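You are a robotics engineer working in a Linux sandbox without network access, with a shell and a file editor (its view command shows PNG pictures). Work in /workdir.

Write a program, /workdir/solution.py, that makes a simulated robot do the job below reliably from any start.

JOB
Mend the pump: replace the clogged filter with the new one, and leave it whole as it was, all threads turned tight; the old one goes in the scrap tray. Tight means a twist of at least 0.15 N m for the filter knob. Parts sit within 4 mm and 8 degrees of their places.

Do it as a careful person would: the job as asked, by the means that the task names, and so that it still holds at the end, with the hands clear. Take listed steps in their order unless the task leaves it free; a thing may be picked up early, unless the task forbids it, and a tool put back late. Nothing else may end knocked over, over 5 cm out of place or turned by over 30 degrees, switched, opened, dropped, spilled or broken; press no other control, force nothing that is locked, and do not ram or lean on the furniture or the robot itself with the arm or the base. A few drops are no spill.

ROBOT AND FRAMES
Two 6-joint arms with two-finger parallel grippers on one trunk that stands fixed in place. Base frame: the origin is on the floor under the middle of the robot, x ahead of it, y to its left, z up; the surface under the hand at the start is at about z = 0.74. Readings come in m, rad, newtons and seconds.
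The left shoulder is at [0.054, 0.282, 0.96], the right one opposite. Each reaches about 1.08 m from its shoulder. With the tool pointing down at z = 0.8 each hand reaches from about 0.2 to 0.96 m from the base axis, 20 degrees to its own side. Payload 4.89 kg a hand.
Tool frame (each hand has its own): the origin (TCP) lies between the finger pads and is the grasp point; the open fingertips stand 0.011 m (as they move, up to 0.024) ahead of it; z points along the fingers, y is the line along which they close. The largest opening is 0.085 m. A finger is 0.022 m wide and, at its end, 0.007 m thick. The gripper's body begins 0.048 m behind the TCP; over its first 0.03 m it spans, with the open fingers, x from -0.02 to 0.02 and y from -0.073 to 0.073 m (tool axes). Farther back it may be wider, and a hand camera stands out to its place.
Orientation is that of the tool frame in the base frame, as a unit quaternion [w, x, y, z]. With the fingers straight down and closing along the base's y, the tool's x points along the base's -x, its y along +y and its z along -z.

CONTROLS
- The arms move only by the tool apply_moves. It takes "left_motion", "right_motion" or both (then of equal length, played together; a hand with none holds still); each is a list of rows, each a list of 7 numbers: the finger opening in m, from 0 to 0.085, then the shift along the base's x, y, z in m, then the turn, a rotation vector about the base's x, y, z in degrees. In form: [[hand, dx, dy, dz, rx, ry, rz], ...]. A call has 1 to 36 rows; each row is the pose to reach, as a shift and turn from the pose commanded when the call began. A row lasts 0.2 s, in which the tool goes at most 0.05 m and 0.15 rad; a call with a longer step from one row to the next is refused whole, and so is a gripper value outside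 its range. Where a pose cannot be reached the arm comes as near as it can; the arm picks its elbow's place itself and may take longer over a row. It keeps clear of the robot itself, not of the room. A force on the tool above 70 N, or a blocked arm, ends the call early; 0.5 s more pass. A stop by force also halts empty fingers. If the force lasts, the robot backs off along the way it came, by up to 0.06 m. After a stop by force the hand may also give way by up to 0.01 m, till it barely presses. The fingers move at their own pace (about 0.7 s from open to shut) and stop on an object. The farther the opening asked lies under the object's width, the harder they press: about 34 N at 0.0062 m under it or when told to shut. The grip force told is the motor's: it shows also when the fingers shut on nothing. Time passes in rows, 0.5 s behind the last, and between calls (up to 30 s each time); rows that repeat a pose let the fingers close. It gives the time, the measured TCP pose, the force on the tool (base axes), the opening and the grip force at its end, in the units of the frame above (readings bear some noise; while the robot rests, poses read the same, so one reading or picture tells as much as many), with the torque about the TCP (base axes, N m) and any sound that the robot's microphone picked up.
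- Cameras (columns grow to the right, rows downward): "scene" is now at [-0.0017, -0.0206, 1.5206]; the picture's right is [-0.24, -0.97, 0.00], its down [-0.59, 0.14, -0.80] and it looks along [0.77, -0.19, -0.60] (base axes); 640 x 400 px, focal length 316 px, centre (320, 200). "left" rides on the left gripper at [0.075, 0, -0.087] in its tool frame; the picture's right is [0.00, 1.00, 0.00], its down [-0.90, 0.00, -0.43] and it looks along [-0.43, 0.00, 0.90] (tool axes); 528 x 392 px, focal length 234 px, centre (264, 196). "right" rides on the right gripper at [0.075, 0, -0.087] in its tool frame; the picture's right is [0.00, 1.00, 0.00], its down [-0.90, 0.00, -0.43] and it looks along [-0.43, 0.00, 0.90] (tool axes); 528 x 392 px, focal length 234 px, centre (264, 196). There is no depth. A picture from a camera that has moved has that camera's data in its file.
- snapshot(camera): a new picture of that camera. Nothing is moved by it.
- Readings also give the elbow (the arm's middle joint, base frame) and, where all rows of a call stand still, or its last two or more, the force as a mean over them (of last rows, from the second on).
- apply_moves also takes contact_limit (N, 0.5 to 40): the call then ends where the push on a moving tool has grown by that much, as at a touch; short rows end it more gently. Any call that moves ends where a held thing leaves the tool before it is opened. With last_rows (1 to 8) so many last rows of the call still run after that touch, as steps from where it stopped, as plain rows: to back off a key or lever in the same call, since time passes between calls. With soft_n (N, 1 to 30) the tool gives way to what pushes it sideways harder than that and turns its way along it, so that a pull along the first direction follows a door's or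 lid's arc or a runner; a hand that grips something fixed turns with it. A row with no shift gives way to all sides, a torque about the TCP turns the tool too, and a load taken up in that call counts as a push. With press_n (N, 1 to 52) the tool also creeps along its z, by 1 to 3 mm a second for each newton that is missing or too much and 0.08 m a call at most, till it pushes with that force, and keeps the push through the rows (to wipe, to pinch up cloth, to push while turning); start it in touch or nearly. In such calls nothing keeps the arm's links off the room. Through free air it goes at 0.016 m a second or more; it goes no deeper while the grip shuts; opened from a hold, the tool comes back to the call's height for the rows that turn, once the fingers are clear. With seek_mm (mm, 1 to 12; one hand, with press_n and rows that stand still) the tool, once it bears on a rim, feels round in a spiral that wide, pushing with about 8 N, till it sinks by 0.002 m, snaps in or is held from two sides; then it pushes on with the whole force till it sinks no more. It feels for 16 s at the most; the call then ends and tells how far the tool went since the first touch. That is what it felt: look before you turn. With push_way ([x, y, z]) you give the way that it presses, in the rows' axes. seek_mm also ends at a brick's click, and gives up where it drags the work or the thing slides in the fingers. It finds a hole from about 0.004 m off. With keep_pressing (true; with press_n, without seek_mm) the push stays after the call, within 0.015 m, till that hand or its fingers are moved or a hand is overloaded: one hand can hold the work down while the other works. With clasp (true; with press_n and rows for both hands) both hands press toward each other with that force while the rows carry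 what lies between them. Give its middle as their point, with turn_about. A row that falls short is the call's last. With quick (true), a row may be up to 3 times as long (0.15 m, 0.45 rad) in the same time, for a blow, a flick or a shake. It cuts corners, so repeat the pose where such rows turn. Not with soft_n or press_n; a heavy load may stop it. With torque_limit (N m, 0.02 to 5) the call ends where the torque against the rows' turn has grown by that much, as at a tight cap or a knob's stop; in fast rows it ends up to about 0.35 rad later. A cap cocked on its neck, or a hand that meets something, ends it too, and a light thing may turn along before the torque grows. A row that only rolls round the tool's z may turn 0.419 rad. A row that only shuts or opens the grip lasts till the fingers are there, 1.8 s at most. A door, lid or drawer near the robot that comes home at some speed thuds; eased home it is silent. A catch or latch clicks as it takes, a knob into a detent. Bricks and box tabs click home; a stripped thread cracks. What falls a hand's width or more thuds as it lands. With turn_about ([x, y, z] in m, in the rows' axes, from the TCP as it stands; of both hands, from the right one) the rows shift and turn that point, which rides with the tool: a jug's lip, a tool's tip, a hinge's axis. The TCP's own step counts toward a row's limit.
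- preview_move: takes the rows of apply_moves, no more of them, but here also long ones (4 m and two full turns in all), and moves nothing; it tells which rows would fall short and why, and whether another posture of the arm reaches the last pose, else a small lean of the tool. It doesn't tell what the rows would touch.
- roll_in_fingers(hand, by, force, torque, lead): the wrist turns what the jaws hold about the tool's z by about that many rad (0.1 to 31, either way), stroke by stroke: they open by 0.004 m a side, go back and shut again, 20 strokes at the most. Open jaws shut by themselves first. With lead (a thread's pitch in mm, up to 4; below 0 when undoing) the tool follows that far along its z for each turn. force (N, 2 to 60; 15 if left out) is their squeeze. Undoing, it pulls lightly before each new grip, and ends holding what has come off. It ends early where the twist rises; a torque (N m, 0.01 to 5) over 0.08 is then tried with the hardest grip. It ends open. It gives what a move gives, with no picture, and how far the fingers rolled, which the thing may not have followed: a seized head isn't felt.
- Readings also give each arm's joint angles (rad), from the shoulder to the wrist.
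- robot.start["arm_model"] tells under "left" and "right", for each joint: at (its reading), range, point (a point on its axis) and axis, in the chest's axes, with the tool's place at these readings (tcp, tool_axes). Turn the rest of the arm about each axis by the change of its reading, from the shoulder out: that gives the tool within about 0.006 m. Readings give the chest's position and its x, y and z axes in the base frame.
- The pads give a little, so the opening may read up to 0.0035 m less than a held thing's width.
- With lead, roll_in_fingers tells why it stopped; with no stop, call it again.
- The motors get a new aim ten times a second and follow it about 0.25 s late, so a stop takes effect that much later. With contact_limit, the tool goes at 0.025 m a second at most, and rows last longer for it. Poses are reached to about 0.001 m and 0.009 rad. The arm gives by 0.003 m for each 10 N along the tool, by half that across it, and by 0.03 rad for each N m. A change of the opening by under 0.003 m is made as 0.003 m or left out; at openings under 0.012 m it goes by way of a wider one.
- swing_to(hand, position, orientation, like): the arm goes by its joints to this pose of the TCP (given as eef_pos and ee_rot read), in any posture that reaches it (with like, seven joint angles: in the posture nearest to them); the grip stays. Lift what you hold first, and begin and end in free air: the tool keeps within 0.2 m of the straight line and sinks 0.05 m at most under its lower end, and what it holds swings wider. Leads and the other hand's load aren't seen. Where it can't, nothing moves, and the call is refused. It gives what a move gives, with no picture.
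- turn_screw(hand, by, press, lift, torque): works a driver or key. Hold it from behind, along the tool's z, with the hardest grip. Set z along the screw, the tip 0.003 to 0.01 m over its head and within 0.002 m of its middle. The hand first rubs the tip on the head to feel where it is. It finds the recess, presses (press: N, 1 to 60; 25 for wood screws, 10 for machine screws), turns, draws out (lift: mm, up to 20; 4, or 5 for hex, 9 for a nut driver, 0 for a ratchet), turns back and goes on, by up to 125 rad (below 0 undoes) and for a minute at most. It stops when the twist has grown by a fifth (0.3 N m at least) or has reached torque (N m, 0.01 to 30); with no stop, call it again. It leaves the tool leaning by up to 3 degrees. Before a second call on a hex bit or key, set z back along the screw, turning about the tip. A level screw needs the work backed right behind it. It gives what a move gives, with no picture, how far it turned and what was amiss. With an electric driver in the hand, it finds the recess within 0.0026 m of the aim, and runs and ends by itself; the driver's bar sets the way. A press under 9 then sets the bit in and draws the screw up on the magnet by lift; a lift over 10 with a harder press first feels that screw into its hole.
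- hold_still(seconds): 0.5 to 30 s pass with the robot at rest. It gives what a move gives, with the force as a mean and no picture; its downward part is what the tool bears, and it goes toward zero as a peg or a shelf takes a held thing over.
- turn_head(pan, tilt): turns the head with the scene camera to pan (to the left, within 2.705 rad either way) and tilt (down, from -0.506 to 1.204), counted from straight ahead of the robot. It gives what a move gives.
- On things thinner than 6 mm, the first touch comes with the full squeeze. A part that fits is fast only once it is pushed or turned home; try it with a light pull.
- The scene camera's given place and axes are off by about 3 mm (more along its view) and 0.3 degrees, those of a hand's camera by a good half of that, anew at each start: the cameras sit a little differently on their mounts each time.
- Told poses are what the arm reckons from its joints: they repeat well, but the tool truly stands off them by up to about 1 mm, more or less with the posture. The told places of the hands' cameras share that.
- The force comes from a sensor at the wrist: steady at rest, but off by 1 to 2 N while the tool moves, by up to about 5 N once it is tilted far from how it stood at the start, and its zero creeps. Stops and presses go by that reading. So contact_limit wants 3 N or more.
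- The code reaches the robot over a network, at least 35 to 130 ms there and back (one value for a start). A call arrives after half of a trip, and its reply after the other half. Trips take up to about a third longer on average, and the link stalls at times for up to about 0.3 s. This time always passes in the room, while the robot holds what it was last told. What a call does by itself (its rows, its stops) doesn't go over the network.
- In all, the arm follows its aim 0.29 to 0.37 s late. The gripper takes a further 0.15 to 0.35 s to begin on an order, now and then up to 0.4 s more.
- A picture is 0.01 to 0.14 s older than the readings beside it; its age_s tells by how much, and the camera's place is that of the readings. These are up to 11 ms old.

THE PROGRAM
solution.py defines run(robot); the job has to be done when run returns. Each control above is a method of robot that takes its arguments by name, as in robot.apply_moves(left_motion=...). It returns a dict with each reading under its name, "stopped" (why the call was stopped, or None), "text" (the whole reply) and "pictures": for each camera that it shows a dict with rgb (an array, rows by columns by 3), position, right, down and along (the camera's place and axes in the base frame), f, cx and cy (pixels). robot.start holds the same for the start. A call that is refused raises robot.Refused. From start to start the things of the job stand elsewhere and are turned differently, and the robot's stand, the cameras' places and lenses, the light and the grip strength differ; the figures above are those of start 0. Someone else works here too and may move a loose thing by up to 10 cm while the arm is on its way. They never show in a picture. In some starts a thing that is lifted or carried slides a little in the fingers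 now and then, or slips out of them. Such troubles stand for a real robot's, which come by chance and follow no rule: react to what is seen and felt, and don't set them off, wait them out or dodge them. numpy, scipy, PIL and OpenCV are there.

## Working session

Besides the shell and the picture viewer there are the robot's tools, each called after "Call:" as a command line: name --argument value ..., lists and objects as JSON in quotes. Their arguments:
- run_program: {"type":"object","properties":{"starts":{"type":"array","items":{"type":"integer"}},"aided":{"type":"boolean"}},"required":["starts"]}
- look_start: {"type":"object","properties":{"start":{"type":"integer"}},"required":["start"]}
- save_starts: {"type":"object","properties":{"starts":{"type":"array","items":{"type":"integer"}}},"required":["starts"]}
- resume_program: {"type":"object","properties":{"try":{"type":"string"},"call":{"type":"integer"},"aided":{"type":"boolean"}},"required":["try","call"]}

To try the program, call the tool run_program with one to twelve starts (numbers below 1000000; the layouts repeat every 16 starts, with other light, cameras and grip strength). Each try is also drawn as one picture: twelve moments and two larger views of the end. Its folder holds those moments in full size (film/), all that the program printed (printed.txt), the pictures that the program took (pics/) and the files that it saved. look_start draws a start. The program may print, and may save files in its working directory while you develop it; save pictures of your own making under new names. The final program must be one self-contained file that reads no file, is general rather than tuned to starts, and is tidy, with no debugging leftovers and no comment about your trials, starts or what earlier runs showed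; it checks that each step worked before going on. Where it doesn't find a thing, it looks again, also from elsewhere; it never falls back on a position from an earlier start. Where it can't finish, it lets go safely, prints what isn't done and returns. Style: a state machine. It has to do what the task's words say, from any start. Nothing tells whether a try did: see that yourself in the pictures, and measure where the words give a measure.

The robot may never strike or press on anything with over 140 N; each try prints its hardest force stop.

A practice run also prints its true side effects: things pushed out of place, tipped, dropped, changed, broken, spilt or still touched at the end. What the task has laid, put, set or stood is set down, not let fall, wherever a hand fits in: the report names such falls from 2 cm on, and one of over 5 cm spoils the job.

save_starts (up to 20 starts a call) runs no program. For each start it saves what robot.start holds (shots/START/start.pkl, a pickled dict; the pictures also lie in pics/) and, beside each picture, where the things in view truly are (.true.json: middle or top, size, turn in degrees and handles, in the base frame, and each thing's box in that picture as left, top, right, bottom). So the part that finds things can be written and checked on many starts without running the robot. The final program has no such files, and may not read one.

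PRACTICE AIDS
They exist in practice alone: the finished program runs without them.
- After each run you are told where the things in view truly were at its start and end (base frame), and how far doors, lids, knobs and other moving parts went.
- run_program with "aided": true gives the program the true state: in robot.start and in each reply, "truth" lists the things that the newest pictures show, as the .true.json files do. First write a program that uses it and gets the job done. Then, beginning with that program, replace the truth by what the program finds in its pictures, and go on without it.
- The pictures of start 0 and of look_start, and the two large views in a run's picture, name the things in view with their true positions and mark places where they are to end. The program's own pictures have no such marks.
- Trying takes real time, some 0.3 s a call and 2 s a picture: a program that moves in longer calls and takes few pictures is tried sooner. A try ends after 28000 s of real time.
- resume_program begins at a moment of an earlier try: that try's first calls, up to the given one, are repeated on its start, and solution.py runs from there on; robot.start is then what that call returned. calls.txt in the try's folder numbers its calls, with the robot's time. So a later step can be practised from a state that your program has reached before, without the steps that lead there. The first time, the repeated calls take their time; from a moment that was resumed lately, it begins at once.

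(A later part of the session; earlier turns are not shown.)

```bash
cd /workdir && cat dev/vis.py
```

```text
import copy
from contextlib import suppress
from dataclasses import dataclass, replace
from enum import Enum, auto
from functools import lru_cache
from itertools import product
from typing import NamedTuple

import cv2
import numpy as np
from scipy.spatial.transform import Rotation

# ---------------------------------------------------------------- the kit (metres, base frame)

EX, EY, UP = np.eye(3)
FLAT = EX + EY
TABLE, BOARD, TRAY_FLOOR, NEST_TOP, BODY_TOP, ROD_TIP = .740, .754, .758, .778, .814, .871
BORE = .0035
TILE = .04      # side of the squares in which the table is searched

# Weights on the step in log red, green and blue from the surroundings to a thing.
DARK, BLUE, BROWN, WHITE, PALE, ANY = (-.4, -.35, -.25), (-.6, 0., .6), (.6, 0., -.6), (.25, .25, .6), (.7, 0., -.4), None


class Pose(NamedTuple):
    centre: np.ndarray
    axis: np.ndarray    # from the foot to the top
    vague: bool = False     # only the place is known


class Jaws(NamedTuple):
    open: float         # to get round a part
    holding: float      # what the opening reads while it is held
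    shut: float         # asked for to hold it
    play: float = .003  # by which that reading may differ


@dataclass(frozen=True, eq=False)
class Part:
    name: str
    points: np.ndarray  # its hull about its centre, with z along its axis
    tint: tuple
    seat: float = 0.    # height of its foot on the pump
    bores: tuple = ()   # the ends that show a hole: 1 top, -1 foot
    jaws: Jaws = None
    tips: float = 0.    # height of the fingertips above its foot

    @property
    def radius(self):
        return self.points[:, 0].max()

    @property
    def height(self):
        return np.ptp(self.points[:, 2])


def circle(radius, z, n=48):
    angle = np.linspace(0, 2 * np.pi, n, endpoint=False)
    return np.stack([radius * np.cos(angle), radius * np.sin(angle), np.full(n, z)], 1)


def turned(*profile):
    """Hull points of a turned part from its (radius, height) profile."""
    return np.vstack([circle(r, h - profile[-1][1] / 2) for r, h in profile])


def corners(x, y, z):
    return np.array(list(product(x, y, z)))


KNOB = Part('knob', turned((.0153, 0), (.0155, .0125), (.01, .0165), (.002, .018)),
            DARK, .866, (-1,), Jaws(.05, .03, .02), .0025)
PLATE = Part('end plate', turned((.0248, 0), (.025, .001), (.025, .004), (.013, .014)),
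             BLUE, .852, (1, -1), Jaws(.046, .026, .018), .0052)
CAGE = Part('cage', turned((.0235, 0), (.0235, .038)), WHITE, BODY_TOP, (1,), Jaws(.068, .047, .042), .016)
OLD = Part('clogged filter', turned((.019, 0), (.019, .034)), ANY, BODY_TOP, (1, -1), Jaws(.056, .028, .022), .012)
# Felt is soft: only a light grip leaves its bore wide enough for the rod.
NEW = replace(OLD, name='new filter', tint=WHITE, jaws=Jaws(.056, .0322, .0315))
LABEL = Part('pump label', corners((-.0125, .0125), (-.021, .021), (.028,)), PALE, .7935)
MENDED = [NEW, CAGE, PLATE, KNOB]
PLATE_RIM = Jaws(.07, .05, .043)
# For taking a part without knowing how it lies.
ANYHOW = {KNOB: Jaws(.062, .0245, .012, .0095), PLATE: Jaws(.078, .034, .012, .019), CAGE: Jaws(.085, .052, .041, .009),
          OLD: Jaws(.075, .032, .022, .008), NEW: Jaws(.075, .032, .022, .008)}


def unit(v):
    return v / np.linalg.norm(v, axis=-1, keepdims=True)


def span(a, b):
    """Level distance between two points."""
    return float(np.linalg.norm((a - b)[:2]))


def placed(points, pose):
    u = unit(np.cross(EY if abs(pose.axis[1]) < .7 else EX, pose.axis))
    return pose.centre + points @ np.array([u, np.cross(pose.axis, u), pose.axis])


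def standing(part, place, level):
    return Pose(place * FLAT + (level + part.height / 2) * UP, UP)


def lying(pose):
    return abs(pose.axis[2]) < .3


def underside(part, pose):
    return placed(part.points, pose)[:, 2].min()


def tip_ahead(opening):
    """How far the fingertips stand ahead of the TCP."""
    return float(np.interp(opening, [0, .02, .03, .04, .05, .06, .07, .085],
                           [.0237, .0239, .0232, .0222, .0205, .0186, .0159, .0107]))


# ---------------------------------------------------------------- seeing

class Picture:
    """A camera picture with its geometry and a mask of the pixels that count."""

    def __init__(self, shot, correction=0.):
        self.axes = np.array([shot['right'], shot['down'], shot['along']], float)
        self.origin = np.array(shot['position'], float) + correction
        self.f, self.middle = shot['f'], np.array([shot['cx'], shot['cy']]) - .5
        self.rgb = cv2.GaussianBlur(shot['rgb'].astype(np.float32), (0, 0), .6)
        self.clear = np.ones(self.rgb.shape[:2], np.uint8)

    def project(self, points):
        q = (points - self.origin) @ self.axes.T
        return self.middle + self.f * q[..., :2] / np.maximum(q[..., 2:], 1e-3)

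    def shows(self, point):
        return (np.abs(self.project(point) - self.middle) < 1.1 * self.middle).all()

    def seen_from(self, position, frame):
        """The same picture with its camera given in another frame."""
        other = copy.copy(self)
        other.origin, other.axes = (self.origin - position) @ frame, self.axes @ frame
        return other

    def without(self, *bodies):
        """The same picture with these convex bodies masked."""
        other = copy.copy(self)
        other.clear = self.clear.copy()
        for points in bodies:
            pixels = np.clip(self.project(points), -5000, 5000).round().astype(np.int32)
            cv2.fillConvexPoly(other.clear, cv2.convexHull(pixels), 0)
        return other

    def sample(self, pixels):
        """Log colour at a 2-D array of pixels, and which of them count."""
        grid = pixels.astype(np.float32)
        colour = cv2.remap(self.rgb, grid, None, cv2.INTER_LINEAR, borderMode=cv2.BORDER_REPLICATE)
        return np.log(colour + 12), cv2.remap(self.clear, grid, None, cv2.INTER_NEAREST) > 0

    def colour(self, points):
        """Median log colour of the points."""
        colour, seen = self.sample(self.project(points)[None])
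        return np.median(colour[seen] if seen.any() else colour[0], axis=0)

    def plan_view(self, middle, reach, level, cell):
        """Level grid of points round a place, with their log colours and mask."""
        steps = np.arange(-reach, reach, cell)
        points = middle * FLAT + np.stack(np.meshgrid(steps, steps, [level], indexing='ij'), -1)[:, :, 0]
        return (points, *self.sample(self.project(points)))


def gripper_shades(opening):
    """Convex bodies (tool axes) that cover the gripper in its own camera's view."""
    tip, half = tip_ahead(opening), opening / 2
    side = [corners((-.012, .012), (half, half + .009), (tip + .001, tip - .04)),
            corners((-.015, .015), (half + .001, half + .02), (tip - .036, tip - .05)),
            np.vstack([corners((-.02, .02), (half + .004, half + .038), (tip - .04, tip - .05)),
                       corners((-.02, .028), (.012, .078), (-.06, -.065))])]
    return side + [body * [1, -1, 1] for body in side] + [corners((-.02, .025), (-.04, .04), (-.046, -.065))]


def contrast(tint, step):
    return np.linalg.norm(step, axis=-1) / 1.7 if tint is ANY else step @ np.array(tint)


def outline(picture, points, n):
    """Evenly spaced points on the silhouette of a convex body, and their outward normals in the picture."""
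    pixels = picture.project(points)
    order = cv2.convexHull(pixels.astype(np.float32), returnPoints=False)[:, 0]
    order = np.append(order, order[0])
    sides = np.diff(pixels[order], axis=0)
    length = np.append(0, np.cumsum(np.linalg.norm(sides, axis=1)))
    at = (np.arange(n) + .5) / n * length[-1]
    normals = unit(sides[np.searchsorted(length, at) - 1]) @ np.array([[0, -1], [1, 0]])
    return np.stack([np.interp(at, length, c) for c in points[order].T], 1), normals


def find_edges(picture, points, normals, tint, reach):
    """Offset (pixels) and strength (0 to 1, NaN if masked) of the best edge along each normal."""
    t = np.arange(-np.ceil(reach) - 2, np.ceil(reach) + 2.1, .5)
    colour, seen = picture.sample(picture.project(points)[:, None] + t[:, None] * normals[:, None])
    step = contrast(tint, colour[:, :-4] - colour[:, 4:]) * (seen[:, :-4] & seen[:, 4:])
    t, rows, middle = t[2:-2], np.arange(len(points)), seen.shape[1] // 2
    best = np.argmax(step * np.exp(-.5 * (t / reach) ** 2), axis=1)
    near = np.clip(best[:, None] + np.arange(-3, 4), 0, len(t) - 1)
    light = np.exp(2.2 * colour)    # lenses blur light, not its logarithm
    weight = (np.sum((light[:, :-4] - light[:, 4:]) ** 2, axis=-1) * (step > 0))[rows[:, None], near] + 1e-9
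    strength = np.where(seen[:, middle - 2:middle + 3].all(1), np.clip(step[rows, best] / .25, 0, 1), np.nan)
    return (weight * t[near]).sum(1) / weight.sum(1), strength


def facing_end(picture, pose):
    return 1 if (picture.origin - pose.centre) @ pose.axis > 0 else -1


def end_ring(picture, part, pose, radius):
    """A circle on the end face that is turned to the camera."""
    return placed(circle(radius, facing_end(picture, pose) * part.height / 2), pose)


def match(picture, part, pose, reach, bore=False):
    """Compare a part's outline with the picture.

    Gives the outline's points, how far each moves outward (pixels) per shift, the offsets to the
    edges found, their weights, and the share of the visible outline that lies on an edge.
    """
    points, normals = outline(picture, placed(part.points, pose), 80)
    offset, strength = find_edges(picture, points, normals, part.tint, reach)
    if bore and facing_end(picture, pose) in part.bores:
        hole = outline(picture, end_ring(picture, part, pose, BORE), 20)
        both = zip((points, normals, offset, strength), (*hole, *find_edges(picture, *hole, DARK, min(reach, 4))))
        points, normals, offset, strength = map(np.concatenate, both)
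    score = np.nansum(strength * np.exp(-.5 * (offset / .9) ** 2)) / max(np.isfinite(strength).sum(), 32)
    weight = np.nan_to_num(strength) / (1 + (2 * offset / reach) ** 2) ** 2
    depth = np.maximum((points - picture.origin) @ picture.axes[2], .01)
    slope = np.sum(normals * (picture.project(points) - picture.middle), axis=1)
    pull = (picture.f * normals @ picture.axes[:2] - slope[:, None] * picture.axes[2]) / depth[:, None]
    return points, pull, offset, weight, score


def narrowing(reach):
    return [reach] * 2 + [max(reach / 2, 2.)] * 2 + [2.] * 3


def solve(jacobian, offset, weight, total):
    """One weighted least squares step for unknowns with a unit normal prior."""
    return np.linalg.solve(jacobian.T @ (weight[:, None] * jacobian) + np.eye(len(total)),
                           jacobian.T @ (weight * offset) - total)


def fit(picture, part, pose, shifts, turns=(), reach=6., bore=False):
    """Slide a part's outline onto the picture's edges; gives the pose and its score.

    shifts and turns are the free directions and axes, each scaled by its expected error.
    """
    total = np.zeros(len(shifts) + len(turns))
    for reach in narrowing(reach):
        points, pull, offset, weight, score = match(picture, part, pose, reach, bore)
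        columns = [pull @ s for s in shifts] + [np.sum(pull * np.cross(a, points - pose.centre), 1) for a in turns]
        step = solve(np.stack(columns, 1), offset, weight, total)
        total += step
        turn = Rotation.from_rotvec(step[len(shifts):] @ np.reshape(turns, (-1, 3)))
        pose = Pose(pose.centre + step[:len(shifts)] @ np.array(shifts), turn.apply(pose.axis))
    return pose, score


def level_shifts(error):
    return [error * EX, error * EY]


def calibrate(views, pump):
    """Pump axis and the camera's mounting error (tool axes) from (picture, tool rotation) views of the end plate."""
    total, place_error, mount_error = np.zeros(5), .01, .003
    for reach in narrowing(8.):
        rows = []
        for picture, rotation in views:
            place = pump + place_error * np.append(total[:2], 0) - mount_error * rotation @ total[2:]
            pose = Pose(place + (PLATE.seat + PLATE.height / 2) * UP, UP)
            _, pull, offset, weight, score = match(picture, PLATE, pose, reach)
            rows.append((np.hstack([place_error * pull[:, :2], -mount_error * pull @ rotation]), offset, weight, [score]))
        jacobian, offset, weight, scores = map(np.concatenate, zip(*rows))
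        total += solve(jacobian, offset, weight, total)
    return pump + place_error * np.append(total[:2], 0), mount_error * total[2:], scores.min()


def bore_darkness(picture, part, pose):
    """How much darker the middle of the facing end is than the face round it."""
    return float(np.mean(picture.colour(end_ring(picture, part, pose, .0075))
                         - picture.colour(end_ring(picture, part, pose, .0016))))


def pump_by_label(picture, pump):
    """The pump's axis from its label, and the score of that fit."""
    guesses = [Pose(pump + LABEL.seat * UP + shift * EX, -EX) for shift in (0, -.004, .004)]
    pose, score = max((fit(picture, LABEL, guess, level_shifts(.005), [.03 * UP], 4.) for guess in guesses),
                      key=lambda found: found[1])
    return pose.centre * FLAT, score


def standout(picture, part, pose, shifts):
    """How far a part's outline parts it from its surroundings on opposite sides (0 to 1), for each of these shifts."""
    points, normals = outline(picture, placed(part.points, pose), 24)
    pixels = picture.project(points + shifts[:, None])
    across = normals * .004 * picture.f / np.linalg.norm(pose.centre - picture.origin)
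    (inner, rim, outer), seen = zip(*(picture.sample(pixels + k * across) for k in (-1, -.4, 1.5)))
    seen = np.all(seen, axis=0)
    step = np.maximum(contrast(part.tint, inner - outer), contrast(part.tint, rim - outer) * (part is CAGE))
    step = np.tanh(np.maximum(step, 0) / .25)
    opposite = np.where(np.roll(seen, 12, axis=1), np.roll(step, 12, axis=1), .5)
    return (np.sqrt(step * opposite) * seen).sum(1) / np.maximum(seen.sum(1), 14)


def resting_poses(part, place, level):
    """The ways in which a part may rest on a level."""
    two_ended = part is PLATE or part.bores != (1, -1)
    axes = [UP, -UP][:1 + two_ended] + list(circle(1, 0, 8)[:0 if part is PLATE else 8 if two_ended else 4])
    return [Pose(place * FLAT + (level + (part.height / 2 if axis[2] else part.radius)) * UP, axis) for axis in axes]


def best_in_tile(picture, part, pose):
    """(measure, pose) for the few places within its tile at which a resting pose stands out most."""
    steps = np.linspace(-.45, .45, 10) * TILE
    shifts = corners(steps, steps, [0])
    measures = standout(picture, part, pose, shifts)
    for best in np.argsort(-measures)[:20]:
        if measures[best] > .25:
            yield measures[best], pose._replace(centre=pose.centre + shifts[best])
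            measures[np.linalg.norm(shifts - shifts[best], axis=1) < .009] = 0


def soiled(picture, part, pose):
    """Whether a filter is brown rather than white."""
    red, _, blue = picture.colour(pose.centre + circle(.01, part.radius if lying(pose) else part.height / 2))
    return red - blue > .27


def looks_bored(picture, part, pose):
    """How much (0 to 1) the facing end looks like a face with a bore; the cage's other end is open."""
    if part is not CAGE:
        return np.clip((bore_darkness(picture, part, pose) - .1) / .25, 0, 1)
    colour, seen = picture.sample(picture.project(np.array([end_ring(picture, part, pose, r) for r in (.009, .013, .018)])))
    return np.clip((.24 - colour[seen][:, 2].std()) / .12, 0, 1) if seen.any() else .5


def settle(picture, part, pose):
    """Fit a resting part; the score also weighs its colour and whether it shows a bore where it should."""
    sight = picture.origin - pose.centre
    scale = picture.f / np.linalg.norm(sight)
    turns = [.4 * UP] if lying(pose) else []
    found, score = fit(picture, part, pose, level_shifts(.01) + [.001 * UP], turns, np.clip(.006 * scale, 3, 10))
    pose = Pose(found.centre * FLAT + pose.centre * UP, found.axis)
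    legible = np.clip(2.5 * abs(unit(sight) @ pose.axis) - .5, 0, 1) * (BORE * scale > 2)
    score -= .3 * legible * abs(looks_bored(picture, part, pose) - (facing_end(picture, pose) in part.bores))
    return pose, score * (part not in (OLD, NEW) or soiled(picture, part, pose) == (part is OLD))


def novelty(picture, before, part, middle, reach):
    """Points over the board, and how much each looks like the middle of a part that an earlier picture lacks."""
    cell, level = .001, BOARD + .7 * part.radius
    (points, now, seen), (_, then, seen_then) = (p.plan_view(middle, reach, level, cell) for p in (picture, before))
    seen = cv2.erode((seen & seen_then).astype(np.uint8), np.ones((3, 3)))
    change = cv2.GaussianBlur(contrast(part.tint or BROWN, now - then), (0, 0), 1.)
    likeness = cv2.GaussianBlur(np.clip(change, 0, .5) * seen, (0, 0), .75 * part.radius / cell)
    if part is KNOB:    # only its sharp rim tells it from its shadow
        slopes = np.stack(np.gradient(change), -1) * seen[..., None]
        likeness *= np.mean([np.roll(np.minimum(20 * abs(slopes @ way), 2), np.rint(-way * part.radius / cell).astype(int), (0, 1))
                             for way in circle(1, 0, 32)[:, :2]], axis=0)
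    return points, likeness


def find_tray(picture, middle, reach):
    """The middle of the red tray, or None."""
    cell = .003
    points, colour, seen = picture.plan_view(middle, reach, (BOARD + NEST_TOP) / 2, cell)
    red = (colour[..., 0] - colour[..., 1:].max(-1) > .7) & seen
    count, _, boxes, _ = cv2.connectedComponentsWithStats(red.astype(np.uint8))
    trays = [box for box in boxes[1:] if .09 < min(box[2:4]) * cell and max(box[2:4]) * cell < .17 and box[4] * cell ** 2 > .005]
    if not trays:
        return None
    left, top, width, height, _ = max(trays, key=lambda box: box[4])
    return (points[top, left] + points[top + height - 1, left + width - 1]) / 2 * FLAT


def find_pump(picture, middle, reach):
    """The place that looks most like the whole pump in its nest on the board, and how much it does."""
    def colour(*offsets):
        return np.mean([picture.plan_view(middle + [x, side * y, 0], reach, z, .003)[1]
                        for x, y, z in offsets for side in (1, -1)], axis=0)

    blue = colour((-.025, .012, .812), (-.02, .023, BODY_TOP), (-.019, .004, .856), (-.008, .02, .856))
    pale = colour((-.028, .012, .795), (-.028, .004, .787), (-.023, .004, .833), (-.02, .011, .833))
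    dark = colour((0, .004, .882), (-.013, .004, .875))
    nest = colour((-.041, .02, .768), (-.036, .03, NEST_TOP))
    board = colour((-.065, .02, BOARD), (-.03, .06, BOARD))
    signs = [contrast(BLUE, blue - pale), contrast(DARK, dark - pale), contrast(DARK, board - pale), contrast(BLUE, board - nest)]
    likeness = np.prod(np.clip(signs, 0, 1), axis=0) ** .25
    best = np.unravel_index(np.argmax(likeness), likeness.shape)
    return picture.plan_view(middle, reach, 0., .003)[0][best], float(likeness[best])
```

```bash
cd /workdir && sed -n 1,480p dev/ctl.py
```

```text
# ---------------------------------------------------------------- moving

DOWN = np.diag([-1., 1., -1.])      # tool axes in a hand frame: the base frame, for a hand that points down
WIDE = .085
BRISK, GENTLE, CREEP = .04, .01, .003   # metres a row


class Setback(Exception):
    """A step did not work out; the job goes on from a fresh look."""


class GiveUp(Exception):
    """The job cannot be finished."""


class Stance(NamedTuple):
    """A TCP pose: yaw about the vertical, then a forward tilt of the fingers, in degrees."""
    position: np.ndarray
    yaw: float = 0.
    tilt: float = 0.

    @property
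    def frame(self):
        return Rotation.from_euler('ZY', [self.yaw, -self.tilt], degrees=True).as_matrix()

    def shifted(self, by):
        return self._replace(position=self.position + by)

    def raised(self, by):
        return self.shifted(by * UP)

    def carry(self, points):
        """Base coordinates of points given in the hand frame."""
        return self.position + points @ self.frame.T

    def toward(self, goal, pace, swing=7.):
        """Even steps to the goal."""
        count = int(max(1, np.ceil(np.linalg.norm(goal.position - self.position) / pace),
                        np.ceil(np.hypot(goal.yaw - self.yaw, goal.tilt - self.tilt) / swing)))
        return [Stance(*(a + (b - a) * i / count for a, b in zip(self, goal))) for i in range(1, count + 1)]


@dataclass
class Load:
    """What a hand holds, in the hand frame."""
    part: Part
    pose: Pose
    jaws: Jaws
    marks: np.ndarray = None    # where it showed in the picture when it was gripped
    caged: bool = False         # the cage may hang under the end plate
    slid: bool = False

    @property
    def shape(self):
        """The part as the fingers leave it: felt is squashed between them."""
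        squash = (self.jaws.holding + .001) / (2 * self.part.radius) if self.part in (OLD, NEW) else 1.
        return replace(self.part, points=self.part.points * [1, squash, 1])

    @property
    def points(self):
        points = placed(self.shape.points[::4], self.pose)
        return np.vstack([points, placed(CAGE.points[::4], cage_under(self.pose))]) if self.caged else points

    @property
    def margin(self):
        """Room to leave under it."""
        return .024 if self.slid else .01


def cage_under(plate):
    return Pose(plate.centre - plate.axis * (PLATE.height + CAGE.height) / 2, plate.axis)


def lattice(x, y, z, cell):
    return corners(*(np.linspace(a, b, int(np.ceil((b - a) / cell)) + 1) for a, b in (x, y, z)))


@lru_cache
def gripper_body(opening):
    """Points that fill the fingers, the gripper, its camera and the wrist (hand frame)."""
    tip, half = tip_ahead(opening), opening / 2
    side = np.vstack([lattice((-.011, .011), (half, half + .007), (tip - .007, tip), .008),
                      lattice((-.011, .011), (half, half + .013), (tip - .04, tip - .007), .012),
                      lattice((-.018, .018), (half, half + .033), (tip - .055, tip - .043), .012),
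                      lattice((-.02, .02), (0, .075), (-.1, -.06), .02)])
    return np.vstack([side, side * [1, -1, 1], lattice((-.057, .04), (-.038, .038), (-.2, -.08), .025),
                      lattice((.04, .1), (-.02, .02), (-.125, -.08), .02),
                      lattice((-.05, .05), (-.05, .05), (-.36, -.22), .035)]) @ DOWN


class Hand:
    """One arm: its reach, its moves, its camera and its load."""

    def __init__(self, robot, side):
        self.robot, self.side, self.reply = robot, side, robot.start
        model, chest = robot.start['arm_model'][side], np.array(robot.start['chest position'])
        joints, axes = np.array(model['point']) + chest, np.array(model['axis'])
        self.shoulder, self.sense = joints[0], np.sign(axes[0][2])
        self.offset = (joints[6] - joints[0]) @ axes[1]
        self.arm = sum(np.linalg.norm(np.cross(joints[b] - joints[a], axes[1])) for a, b in ((1, 3), (3, 4)))
        self.wrist = abs((joints[6] - joints[5]) @ axes[5])
        self.tool = abs((np.array(model['tcp']) + chest - joints[5]) @ axes[6])
        self.rest = Stance(np.array([.48, np.copysign(.42, self.shoulder[1]), 1.08]))
        self.opening, self.load, self.mount = WIDE, None, np.zeros(3)
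        self.resync()

    def read(self, name):
        return np.array(self.reply[f'{self.side}_{name}'])

    @property
    def position(self):
        return self.read('eef_pos')

    @property
    def frame(self):
        return Rotation.from_quat(np.roll(self.read('ee_rot'), -1)).as_matrix() @ DOWN

    def resync(self):
        """Take the measured pose for the commanded one."""
        frame, joints = self.frame, np.degrees(self.read('joint angles'))
        yaw, near = np.degrees(np.arctan2(-frame[0, 1], frame[1, 1])), self.sense * (joints[0] - joints[6])
        tilt = np.degrees(np.arctan2(frame[2, 0], frame[2, 2]))
        self.aim, self.aim_frame = Stance(self.position, near + (yaw - near + 180) % 360 - 180, tilt), frame

    def heading(self, wrist):
        """Direction (rad) of the arm's plane that puts the wrist at this place."""
        way = wrist - self.shoulder
        return np.arctan2(way[1], way[0]) - np.arcsin(np.clip(self.offset / np.hypot(*way[:2]), -1, 1))

    def unwound(self, stance):
        """The same stance with its yaw counted within the wrist's range."""
        near = np.degrees(self.heading(stance.position))
        return stance._replace(yaw=near + (stance.yaw - near + 180) % 360 - 180)

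    def slack(self, stance):
        """How far a stance lies inside the arm's reach and the wrist's range; below 0 if outside."""
        frame = stance.frame
        wrist = stance.position + self.tool * frame[:, 2]
        heading = self.heading(wrist)
        normal = np.array([-np.sin(heading), np.cos(heading), 0])
        link = unit(np.cross(normal, frame[:, 2]))
        stretch = np.linalg.norm(wrist - self.shoulder - self.offset * normal - self.wrist * link)
        roll = max(abs(np.arctan2(link @ frame[:, 1], link @ frame[:, 0])),
                   abs(np.radians(stance.yaw) - self.heading(stance.position)))
        own_side = stance.position[1] * np.sign(self.shoulder[1])
        return min(self.arm - stretch, stretch - .25, own_side + .26, .2 * (2.8 - roll), .3 * (.85 - abs(normal @ frame[:, 2])))

    def call(self, control, **arguments):
        """Run one control; gives why it stopped, if it did."""
        self.reply = getattr(self.robot, control)(**arguments)
        return self.reply['stopped']

    def play(self, steps, **options):
        rows = [[self.opening, *(step.position - self.aim.position),
                 *Rotation.from_matrix(step.frame @ self.aim_frame.T).as_rotvec(degrees=True)] for step in steps]
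        stopped = self.call('apply_moves', **{f'{self.side}_motion': np.array(rows).tolist()}, **options)
        if stopped:
            self.resync()
        else:
            self.aim, self.aim_frame = steps[-1], steps[-1].frame
        return stopped

    def move(self, way, pace=GENTLE, **options):
        """Go through the stances; gives whether something stopped the hand on the way."""
        steps = [self.aim]
        for goal in way:
            steps += steps[-1].toward(goal, pace)
        steps = steps[1:] + steps[-1:]
        stopped = None
        while steps and not stopped:
            stopped, steps = self.play(steps[:36], **options), steps[36:]
            self.check_grip('left the tool' in (stopped or ''))
        if not stopped and not options:
            error = self.position - self.aim.position
            self.aim = self.aim.shifted(error if np.linalg.norm(error) > .003 else .4 * error)
        return bool(stopped)

    def feel(self, goal, force=4., pace=CREEP):
        """Move until the goal or a touch; gives the way that is left."""
        self.move([goal], pace, contact_limit=force)
        return float(np.linalg.norm(goal.position - self.position))

    def grip(self, opening):
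        if abs(opening - self.opening) > .001:
            self.opening = opening
            self.play([self.aim])

    def wait(self, seconds):
        self.call('hold_still', seconds=seconds)

    def shut(self, jaws):
        """Shut the fingers on a part; a light grip is taken anew until its opening is right."""
        opening = jaws.shut
        for tries_left in (3, 2, 1, 0):
            self.grip(opening)
            self.wait(2.)
            error = jaws.holding - self.read('gripper_width')
            if jaws is not NEW.jaws or abs(error) < .001 or not tries_left:
                return
            opening += error / 2
            self.grip(jaws.open)

    def holds(self, jaws):
        return abs(self.read('gripper_width') - jaws.holding) < jaws.play and self.read('grip_force') > .7

    def check_grip(self, gone=False):
        if self.load and (gone or self.read('gripper_width') < self.load.jaws.holding - self.load.jaws.play - .001):
            part, self.load = self.load.part, None
            raise Setback(f'the {part.name} slipped out of the fingers')

    def body(self):
        points = gripper_body(self.opening if self.load is None else self.load.jaws.holding)
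        return points if self.load is None else np.vstack([points, self.load.points])

    def carried(self):
        """The load's pose in the base frame."""
        return Pose(self.position + self.frame @ self.load.pose.centre, self.frame @ self.load.pose.axis)

    def lowest(self):
        return (self.position + self.load.points @ self.frame.T)[:, 2].min()

    def stance_for(self, load, place, level, yaw, tilt):
        """The stance that puts a load over a place with its underside on a level."""
        frame = Stance(place, yaw, tilt).frame
        lowest = (load.points @ frame.T)[:, 2].min()
        return self.unwound(Stance((place - frame @ load.pose.centre) * FLAT + (level - lowest) * UP, yaw, tilt))

    def look(self):
        tool = self.frame @ DOWN
        picture = Picture(self.robot.snapshot(camera=self.side)['pictures'][self.side], tool @ self.mount)
        return picture.without(*(self.position + body @ tool.T for body in gripper_shades(self.read('gripper_width'))))

    def track(self, picture):
        """Where the ends of the load show in the picture, and whether they were made out."""
        picture, shape = picture.seen_from(self.position, self.frame), self.load.shape
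        pose, score = fit(picture, shape, self.load.pose, [.002 * EX, .001 * EY, .002 * UP], [.05 * EY], bore=True)
        marks = picture.project(placed(corners([0], [0], [-shape.height / 2, shape.height / 2]), pose))
        holed = facing_end(picture, pose) in shape.bores and bore_darkness(picture, shape, pose) > .25
        return marks, holed or score > .45

    def take_hold(self, part, pose, jaws):
        """Note how a part that rests at this pose sits in the shut fingers."""
        picture, frame = self.look(), self.frame
        centre = (pose.centre - self.position) @ frame
        self.load = Load(part, Pose(centre * [1, 0, 1], pose.axis @ frame), jaws)
        level = [shift @ frame for shift in level_shifts(.002)]
        found, score = fit(picture.seen_from(self.position, frame), self.load.shape, self.load.pose, level, bore=True)
        if score > .4:
            self.load.pose = found
        self.load.marks = self.track(picture)[0]

    def check_load(self):
        """Look whether the load has slid in the fingers; gives the picture."""
        picture = self.look()
        marks, clear = self.track(picture)
        if not clear or np.linalg.norm(marks - self.load.marks, axis=1).max() > 3:
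            self.load.slid = True
            self.check_grip(not self.holds(self.load.jaws))
        return picture

    def cage_hangs(self, picture):
        """Whether the cage has come along under the end plate in the fingers."""
        picture = picture.seen_from(self.position, self.frame).without(placed(1.08 * PLATE.points, self.load.pose))
        return fit(picture, CAGE, cage_under(self.load.pose), level_shifts(.001), reach=3.)[1] > .4


def jaws_for(part, pose):
    if pose.vague:
        return ANYHOW[part]
    return PLATE_RIM if part is PLATE and pose.axis[2] < 0 else part.jaws


def bearing(direction):
    return np.degrees(np.arctan2(direction[1], direction[0]))


def grasp_stance(part, pose, yaw, tilt):
    """The stance that puts the pads on a resting part from above."""
    frame = Stance(pose.centre, yaw, tilt).frame
    tips = underside(part, pose) + (part.radius - .008 if lying(pose) else part.tips) + .011 * abs(frame[2, 0])
    point = (pose.centre - .008 * frame[:, 2]) * FLAT + tips * UP
    return Stance(point + tip_ahead(jaws_for(part, pose).holding) * frame[:, 2], yaw, tilt)


def tipping_stance(part, pose, yaw, tilts):
    """The slanted grip that keeps the fingertips off the table both before and after the part is tipped."""
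    point = pose.centre + .005 * UP * (part is PLATE)
    heights = np.array([point[2] - underside(part, pose), part.height / 2 if lying(pose) else part.radius])
    sin, cos = np.sin(np.radians(tilts)), np.cos(np.radians(tilts))
    aside, depth = np.linalg.solve(np.stack([sin, -cos], 1), .002 - heights + .011 * abs(sin))
    tips = [np.clip(aside, -.005, .005), 0, tip_ahead(jaws_for(part, pose).holding) - min(depth, .008)]
    return Stance(point + Stance(point, yaw, tilts[0]).frame @ tips, yaw, tilts[0])


# ---------------------------------------------------------------- the bench

class Bench:
    """Where things were last seen, and the room that they leave."""

    def __init__(self, pump, tray):
        self.pump, self.tray = pump, tray
        self.stack = [OLD, CAGE, PLATE, KNOB]
        self.loose = {}
        self.before = None  # the board from above, while the knob was still on the pump
        self.doubts = []    # (part, place) where a part was thought to be but was not got

    def in_tray(self, place, room=.05):
        return np.abs(place - self.tray)[:2].max() < room

    def level(self, place):
        if self.in_tray(place):
            return TRAY_FLOOR
        return BOARD if (np.abs(place - self.pump)[:2] < (.095, .26)).all() else TABLE

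    def levels(self, place, reach):
        return {self.level(place + offset) for offset in circle(reach, 0, 8)}

    def in_the_open(self, place):
        """Whether a loose part can rest here: on the clear part of the table or on the board, but not in the nest."""
        x, y, _ = place - self.pump
        return -.4 < x < (.11 if -.3 < y < .45 else 0) and .045 < max(abs(x), abs(y)) < .58

    def covered(self):
        """Whether the end plate stands on the cage, off the pump."""
        return PLATE in self.loose and CAGE in self.loose and span(self.loose[PLATE].centre, self.loose[CAGE].centre) < .01

    def note(self, part, pose):
        self.loose[part] = pose
        if part is PLATE and underside(part, pose) > self.level(pose.centre) + .03:
            self.loose[CAGE] = cage_under(pose)

    def forget(self, part):
        self.doubts.append((part, self.loose.pop(part).centre))

    def clearance(self, points, above=0., but=()):
        """Least distance from the points to the things whose tops lie above a level."""
        q, z = points - self.pump, points[:, 2]

        def square(offset):
            return np.abs(offset[:, :2]).max(1)

        columns = [(np.full(len(z), -1.), TABLE), (np.maximum(abs(q[:, 0]) - .095, abs(q[:, 1]) - .26), BOARD),
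                   (square(q) - .041, NEST_TOP), (square(q) - .028, BODY_TOP), (square(q - .042 * EX) - .015, .81),
                   (np.hypot(q[:, 0], q[:, 1]) - .025, .889 if KNOB in self.stack else ROD_TIP),
                   (abs(square(points - self.tray) - .052) - .003, .776)]
        for part, pose in self.loose.items():
            if part not in but:
                reach = np.hypot(part.radius, part.height / 2 * lying(pose))
                columns.append((np.linalg.norm((points - pose.centre)[:, :2], axis=1) - reach,
                                2 * pose.centre[2] - underside(part, pose)))
        leaflet = np.maximum(.89 * (.113 - q[:, 0]) + .45 * (z - TABLE), abs(q[:, 1]) - .31)
        return min(leaflet.min(), *(np.maximum(aside, z - top).min() for aside, top in columns if top > above))

    def masked(self, picture, but):
        """The picture without the pump and the parts whose places are known."""
        pump = [corners((-.042, .042), (-.042, .042), (BOARD, NEST_TOP)), corners((-.029, .029), (-.029, .029), (NEST_TOP, BODY_TOP)),
                corners((.028, .058), (-.01, .01), (.785, .808)), corners((-.004, .004), (-.004, .004), (BODY_TOP, ROD_TIP))]
        parts = [(part, standing(part, self.pump, part.seat)) for part in self.stack]
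        parts += [(part, pose) for part, pose in self.loose.items() if part is not but and {part, but} != {PLATE, CAGE}]
        return picture.without(*(self.pump + body for body in pump), *(placed(part.points, pose) for part, pose in parts))

    def guesses(self, picture, part, middle, reach):
        """Resting poses of a part round a place that are worth a closer look, with the levels that they rest on."""
        steps, upright, toppled = np.arange(-reach, reach + .01, TILE), [], []
        rises = (0, CAGE.height) if part is PLATE and CAGE not in self.stack else (0,)
        unreadable = {BOARD} if part is KNOB else set()     # dark on dark
        for tile in filter(picture.shows, middle * FLAT + corners(steps, steps, [BOARD])):
            for level, rise in product(self.levels(tile, .7 * TILE) - unreadable, rises):
                for resting in resting_poses(part, tile, level + rise)[:1 if rise else None]:
                    for measure, pose in best_in_tile(picture, part, resting):
                        if self.in_the_open(pose.centre) and level in self.levels(pose.centre, .008):
                            (toppled if lying(pose) else upright).append((measure, level, pose))
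        return [guess[1:] for kind in (upright, toppled) for guess in sorted(kind, key=lambda guess: -guess[0])[:40]]

    def doubt(self, part, points):
        """How often a part was sought in vain at these points."""
        return sum(np.linalg.norm((points - place)[..., :2], axis=-1) < .02 for p, place in self.doubts if p is part)

    def sightings(self, picture, part, middle, reach):
        """(score, pose) of what may be the loose part round a place, best first."""
        picture, known, found = self.masked(picture, part), self.loose.get(part), []
        for level, pose in self.guesses(picture, part, middle, reach) + ([(self.level(known.centre), known)] if known else []):
            pose, score = settle(picture, part, pose)
            if self.in_the_open(pose.centre) and level in self.levels(pose.centre, .004):
                score *= standout(picture, part, pose, np.zeros((1, 3)))[0] ** .5
                expected = known and span(known.centre, pose.centre) < .02 and known.axis @ pose.axis > .9
                found.append((score + .1 * bool(expected) - .15 * self.doubt(part, pose.centre), pose))
        return sorted(found, key=lambda sighting: -sighting[0])

    def newcomers(self, picture, part):
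        """The vague pose, if any, that a part has on the board by what has changed there since the start."""
        points, likeness = novelty(self.masked(picture, part), self.before, part, self.pump, .29)
        x, y, _ = np.abs(points - self.pump).transpose(2, 0, 1)
        free = (x < .1) & (y < .265) & (np.maximum(x, y) > .054) & (np.abs(points - self.tray)[..., :2].max(-1) > .064)
        likeness *= free * .6 ** self.doubt(part, points)
        best = np.unravel_index(likeness.argmax(), likeness.shape)
        return [standing(part, points[best], BOARD)._replace(vague=True)] if likeness[best] > .12 else []

    def read_stack(self, picture):
        """What is on the rod, from the bottom up; a filter inside the cage is taken from memory."""
        def score(part):
            pose = standing(part, self.pump, part.seat + .002 * (part is KNOB))
            return fit(picture, part, pose, level_shifts(.0005) + [.0015 * UP], reach=4.)[1]

        stack = []
        for part, least in ((KNOB, .4), (PLATE, .55), (CAGE, .3)):
            if score(part) > (least if stack or part is not CAGE else .6):
                stack.insert(0, part)
                picture = picture.without(placed(1.08 * part.points, standing(part, self.pump, part.seat)))
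        if stack:
            return [part for part in self.stack if part in (OLD, NEW)] + stack
        if score(OLD) < .6:
            return []
        return [OLD if soiled(picture, OLD, standing(OLD, self.pump, OLD.seat)) else NEW]


# ---------------------------------------------------------------- the job

class State(Enum):
    FIND_PUMP = auto()
    CALIBRATE = auto()
    INSPECT = auto()
    SEARCH = auto()
    UNSCREW = auto()
    TAKE_OFF = auto()
    PARK = auto()
    SCRAP = auto()
    FETCH = auto()
    STAND_UP = auto()
    RESCUE = auto()
    FIT = auto()
    TIGHTEN = auto()
    RECOVER = auto()
    FINISH = auto()
    DONE = auto()


class Job:
    """The state machine: each state is the method of its name and gives the next state."""

    MOST_STEPS, MOST_SETBACKS = 200, 25
    TWIST = .25     # N m on the knob

    def __init__(self, robot):
        self.robot = robot
        self.hands = [Hand(robot, 'left'), Hand(robot, 'right')]
        self.main = self.hand = self.bench = self.part = None
        self.tight = self.calibrated = False
        self.misses = []    # (part, hand, yaw) of grasps that failed

    def run(self):
        state, setbacks = State.FIND_PUMP, 0
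        for _ in range(self.MOST_STEPS):
            try:
                state = getattr(self, state.name.lower())()
            except (Setback, self.robot.Refused) as setback:
                print(f'Setback: {setback}')
                state, setbacks = State.RECOVER, setbacks + 1
            if state is State.DONE:
                return
            if setbacks > self.MOST_SETBACKS:
                break
        raise GiveUp('too many setbacks')

    # -- ways and plans

    def use(self, hand):
        """Make this the working hand; the other one goes out of its way."""
        if self.hand not in (None, hand):
            self.travel(self.hand.rest)
        self.hand = hand

    def travel(self, goal, opening=None):
        """Take the working hand to a stance over all that stands between; a load is kept low."""
        hand = self.hand
        margin = hand.load.margin - .002 if hand.load else .01
        hand.opening = opening or hand.opening
        body, way = hand.body(), [hand.aim] + hand.aim.toward(goal, .015)
```

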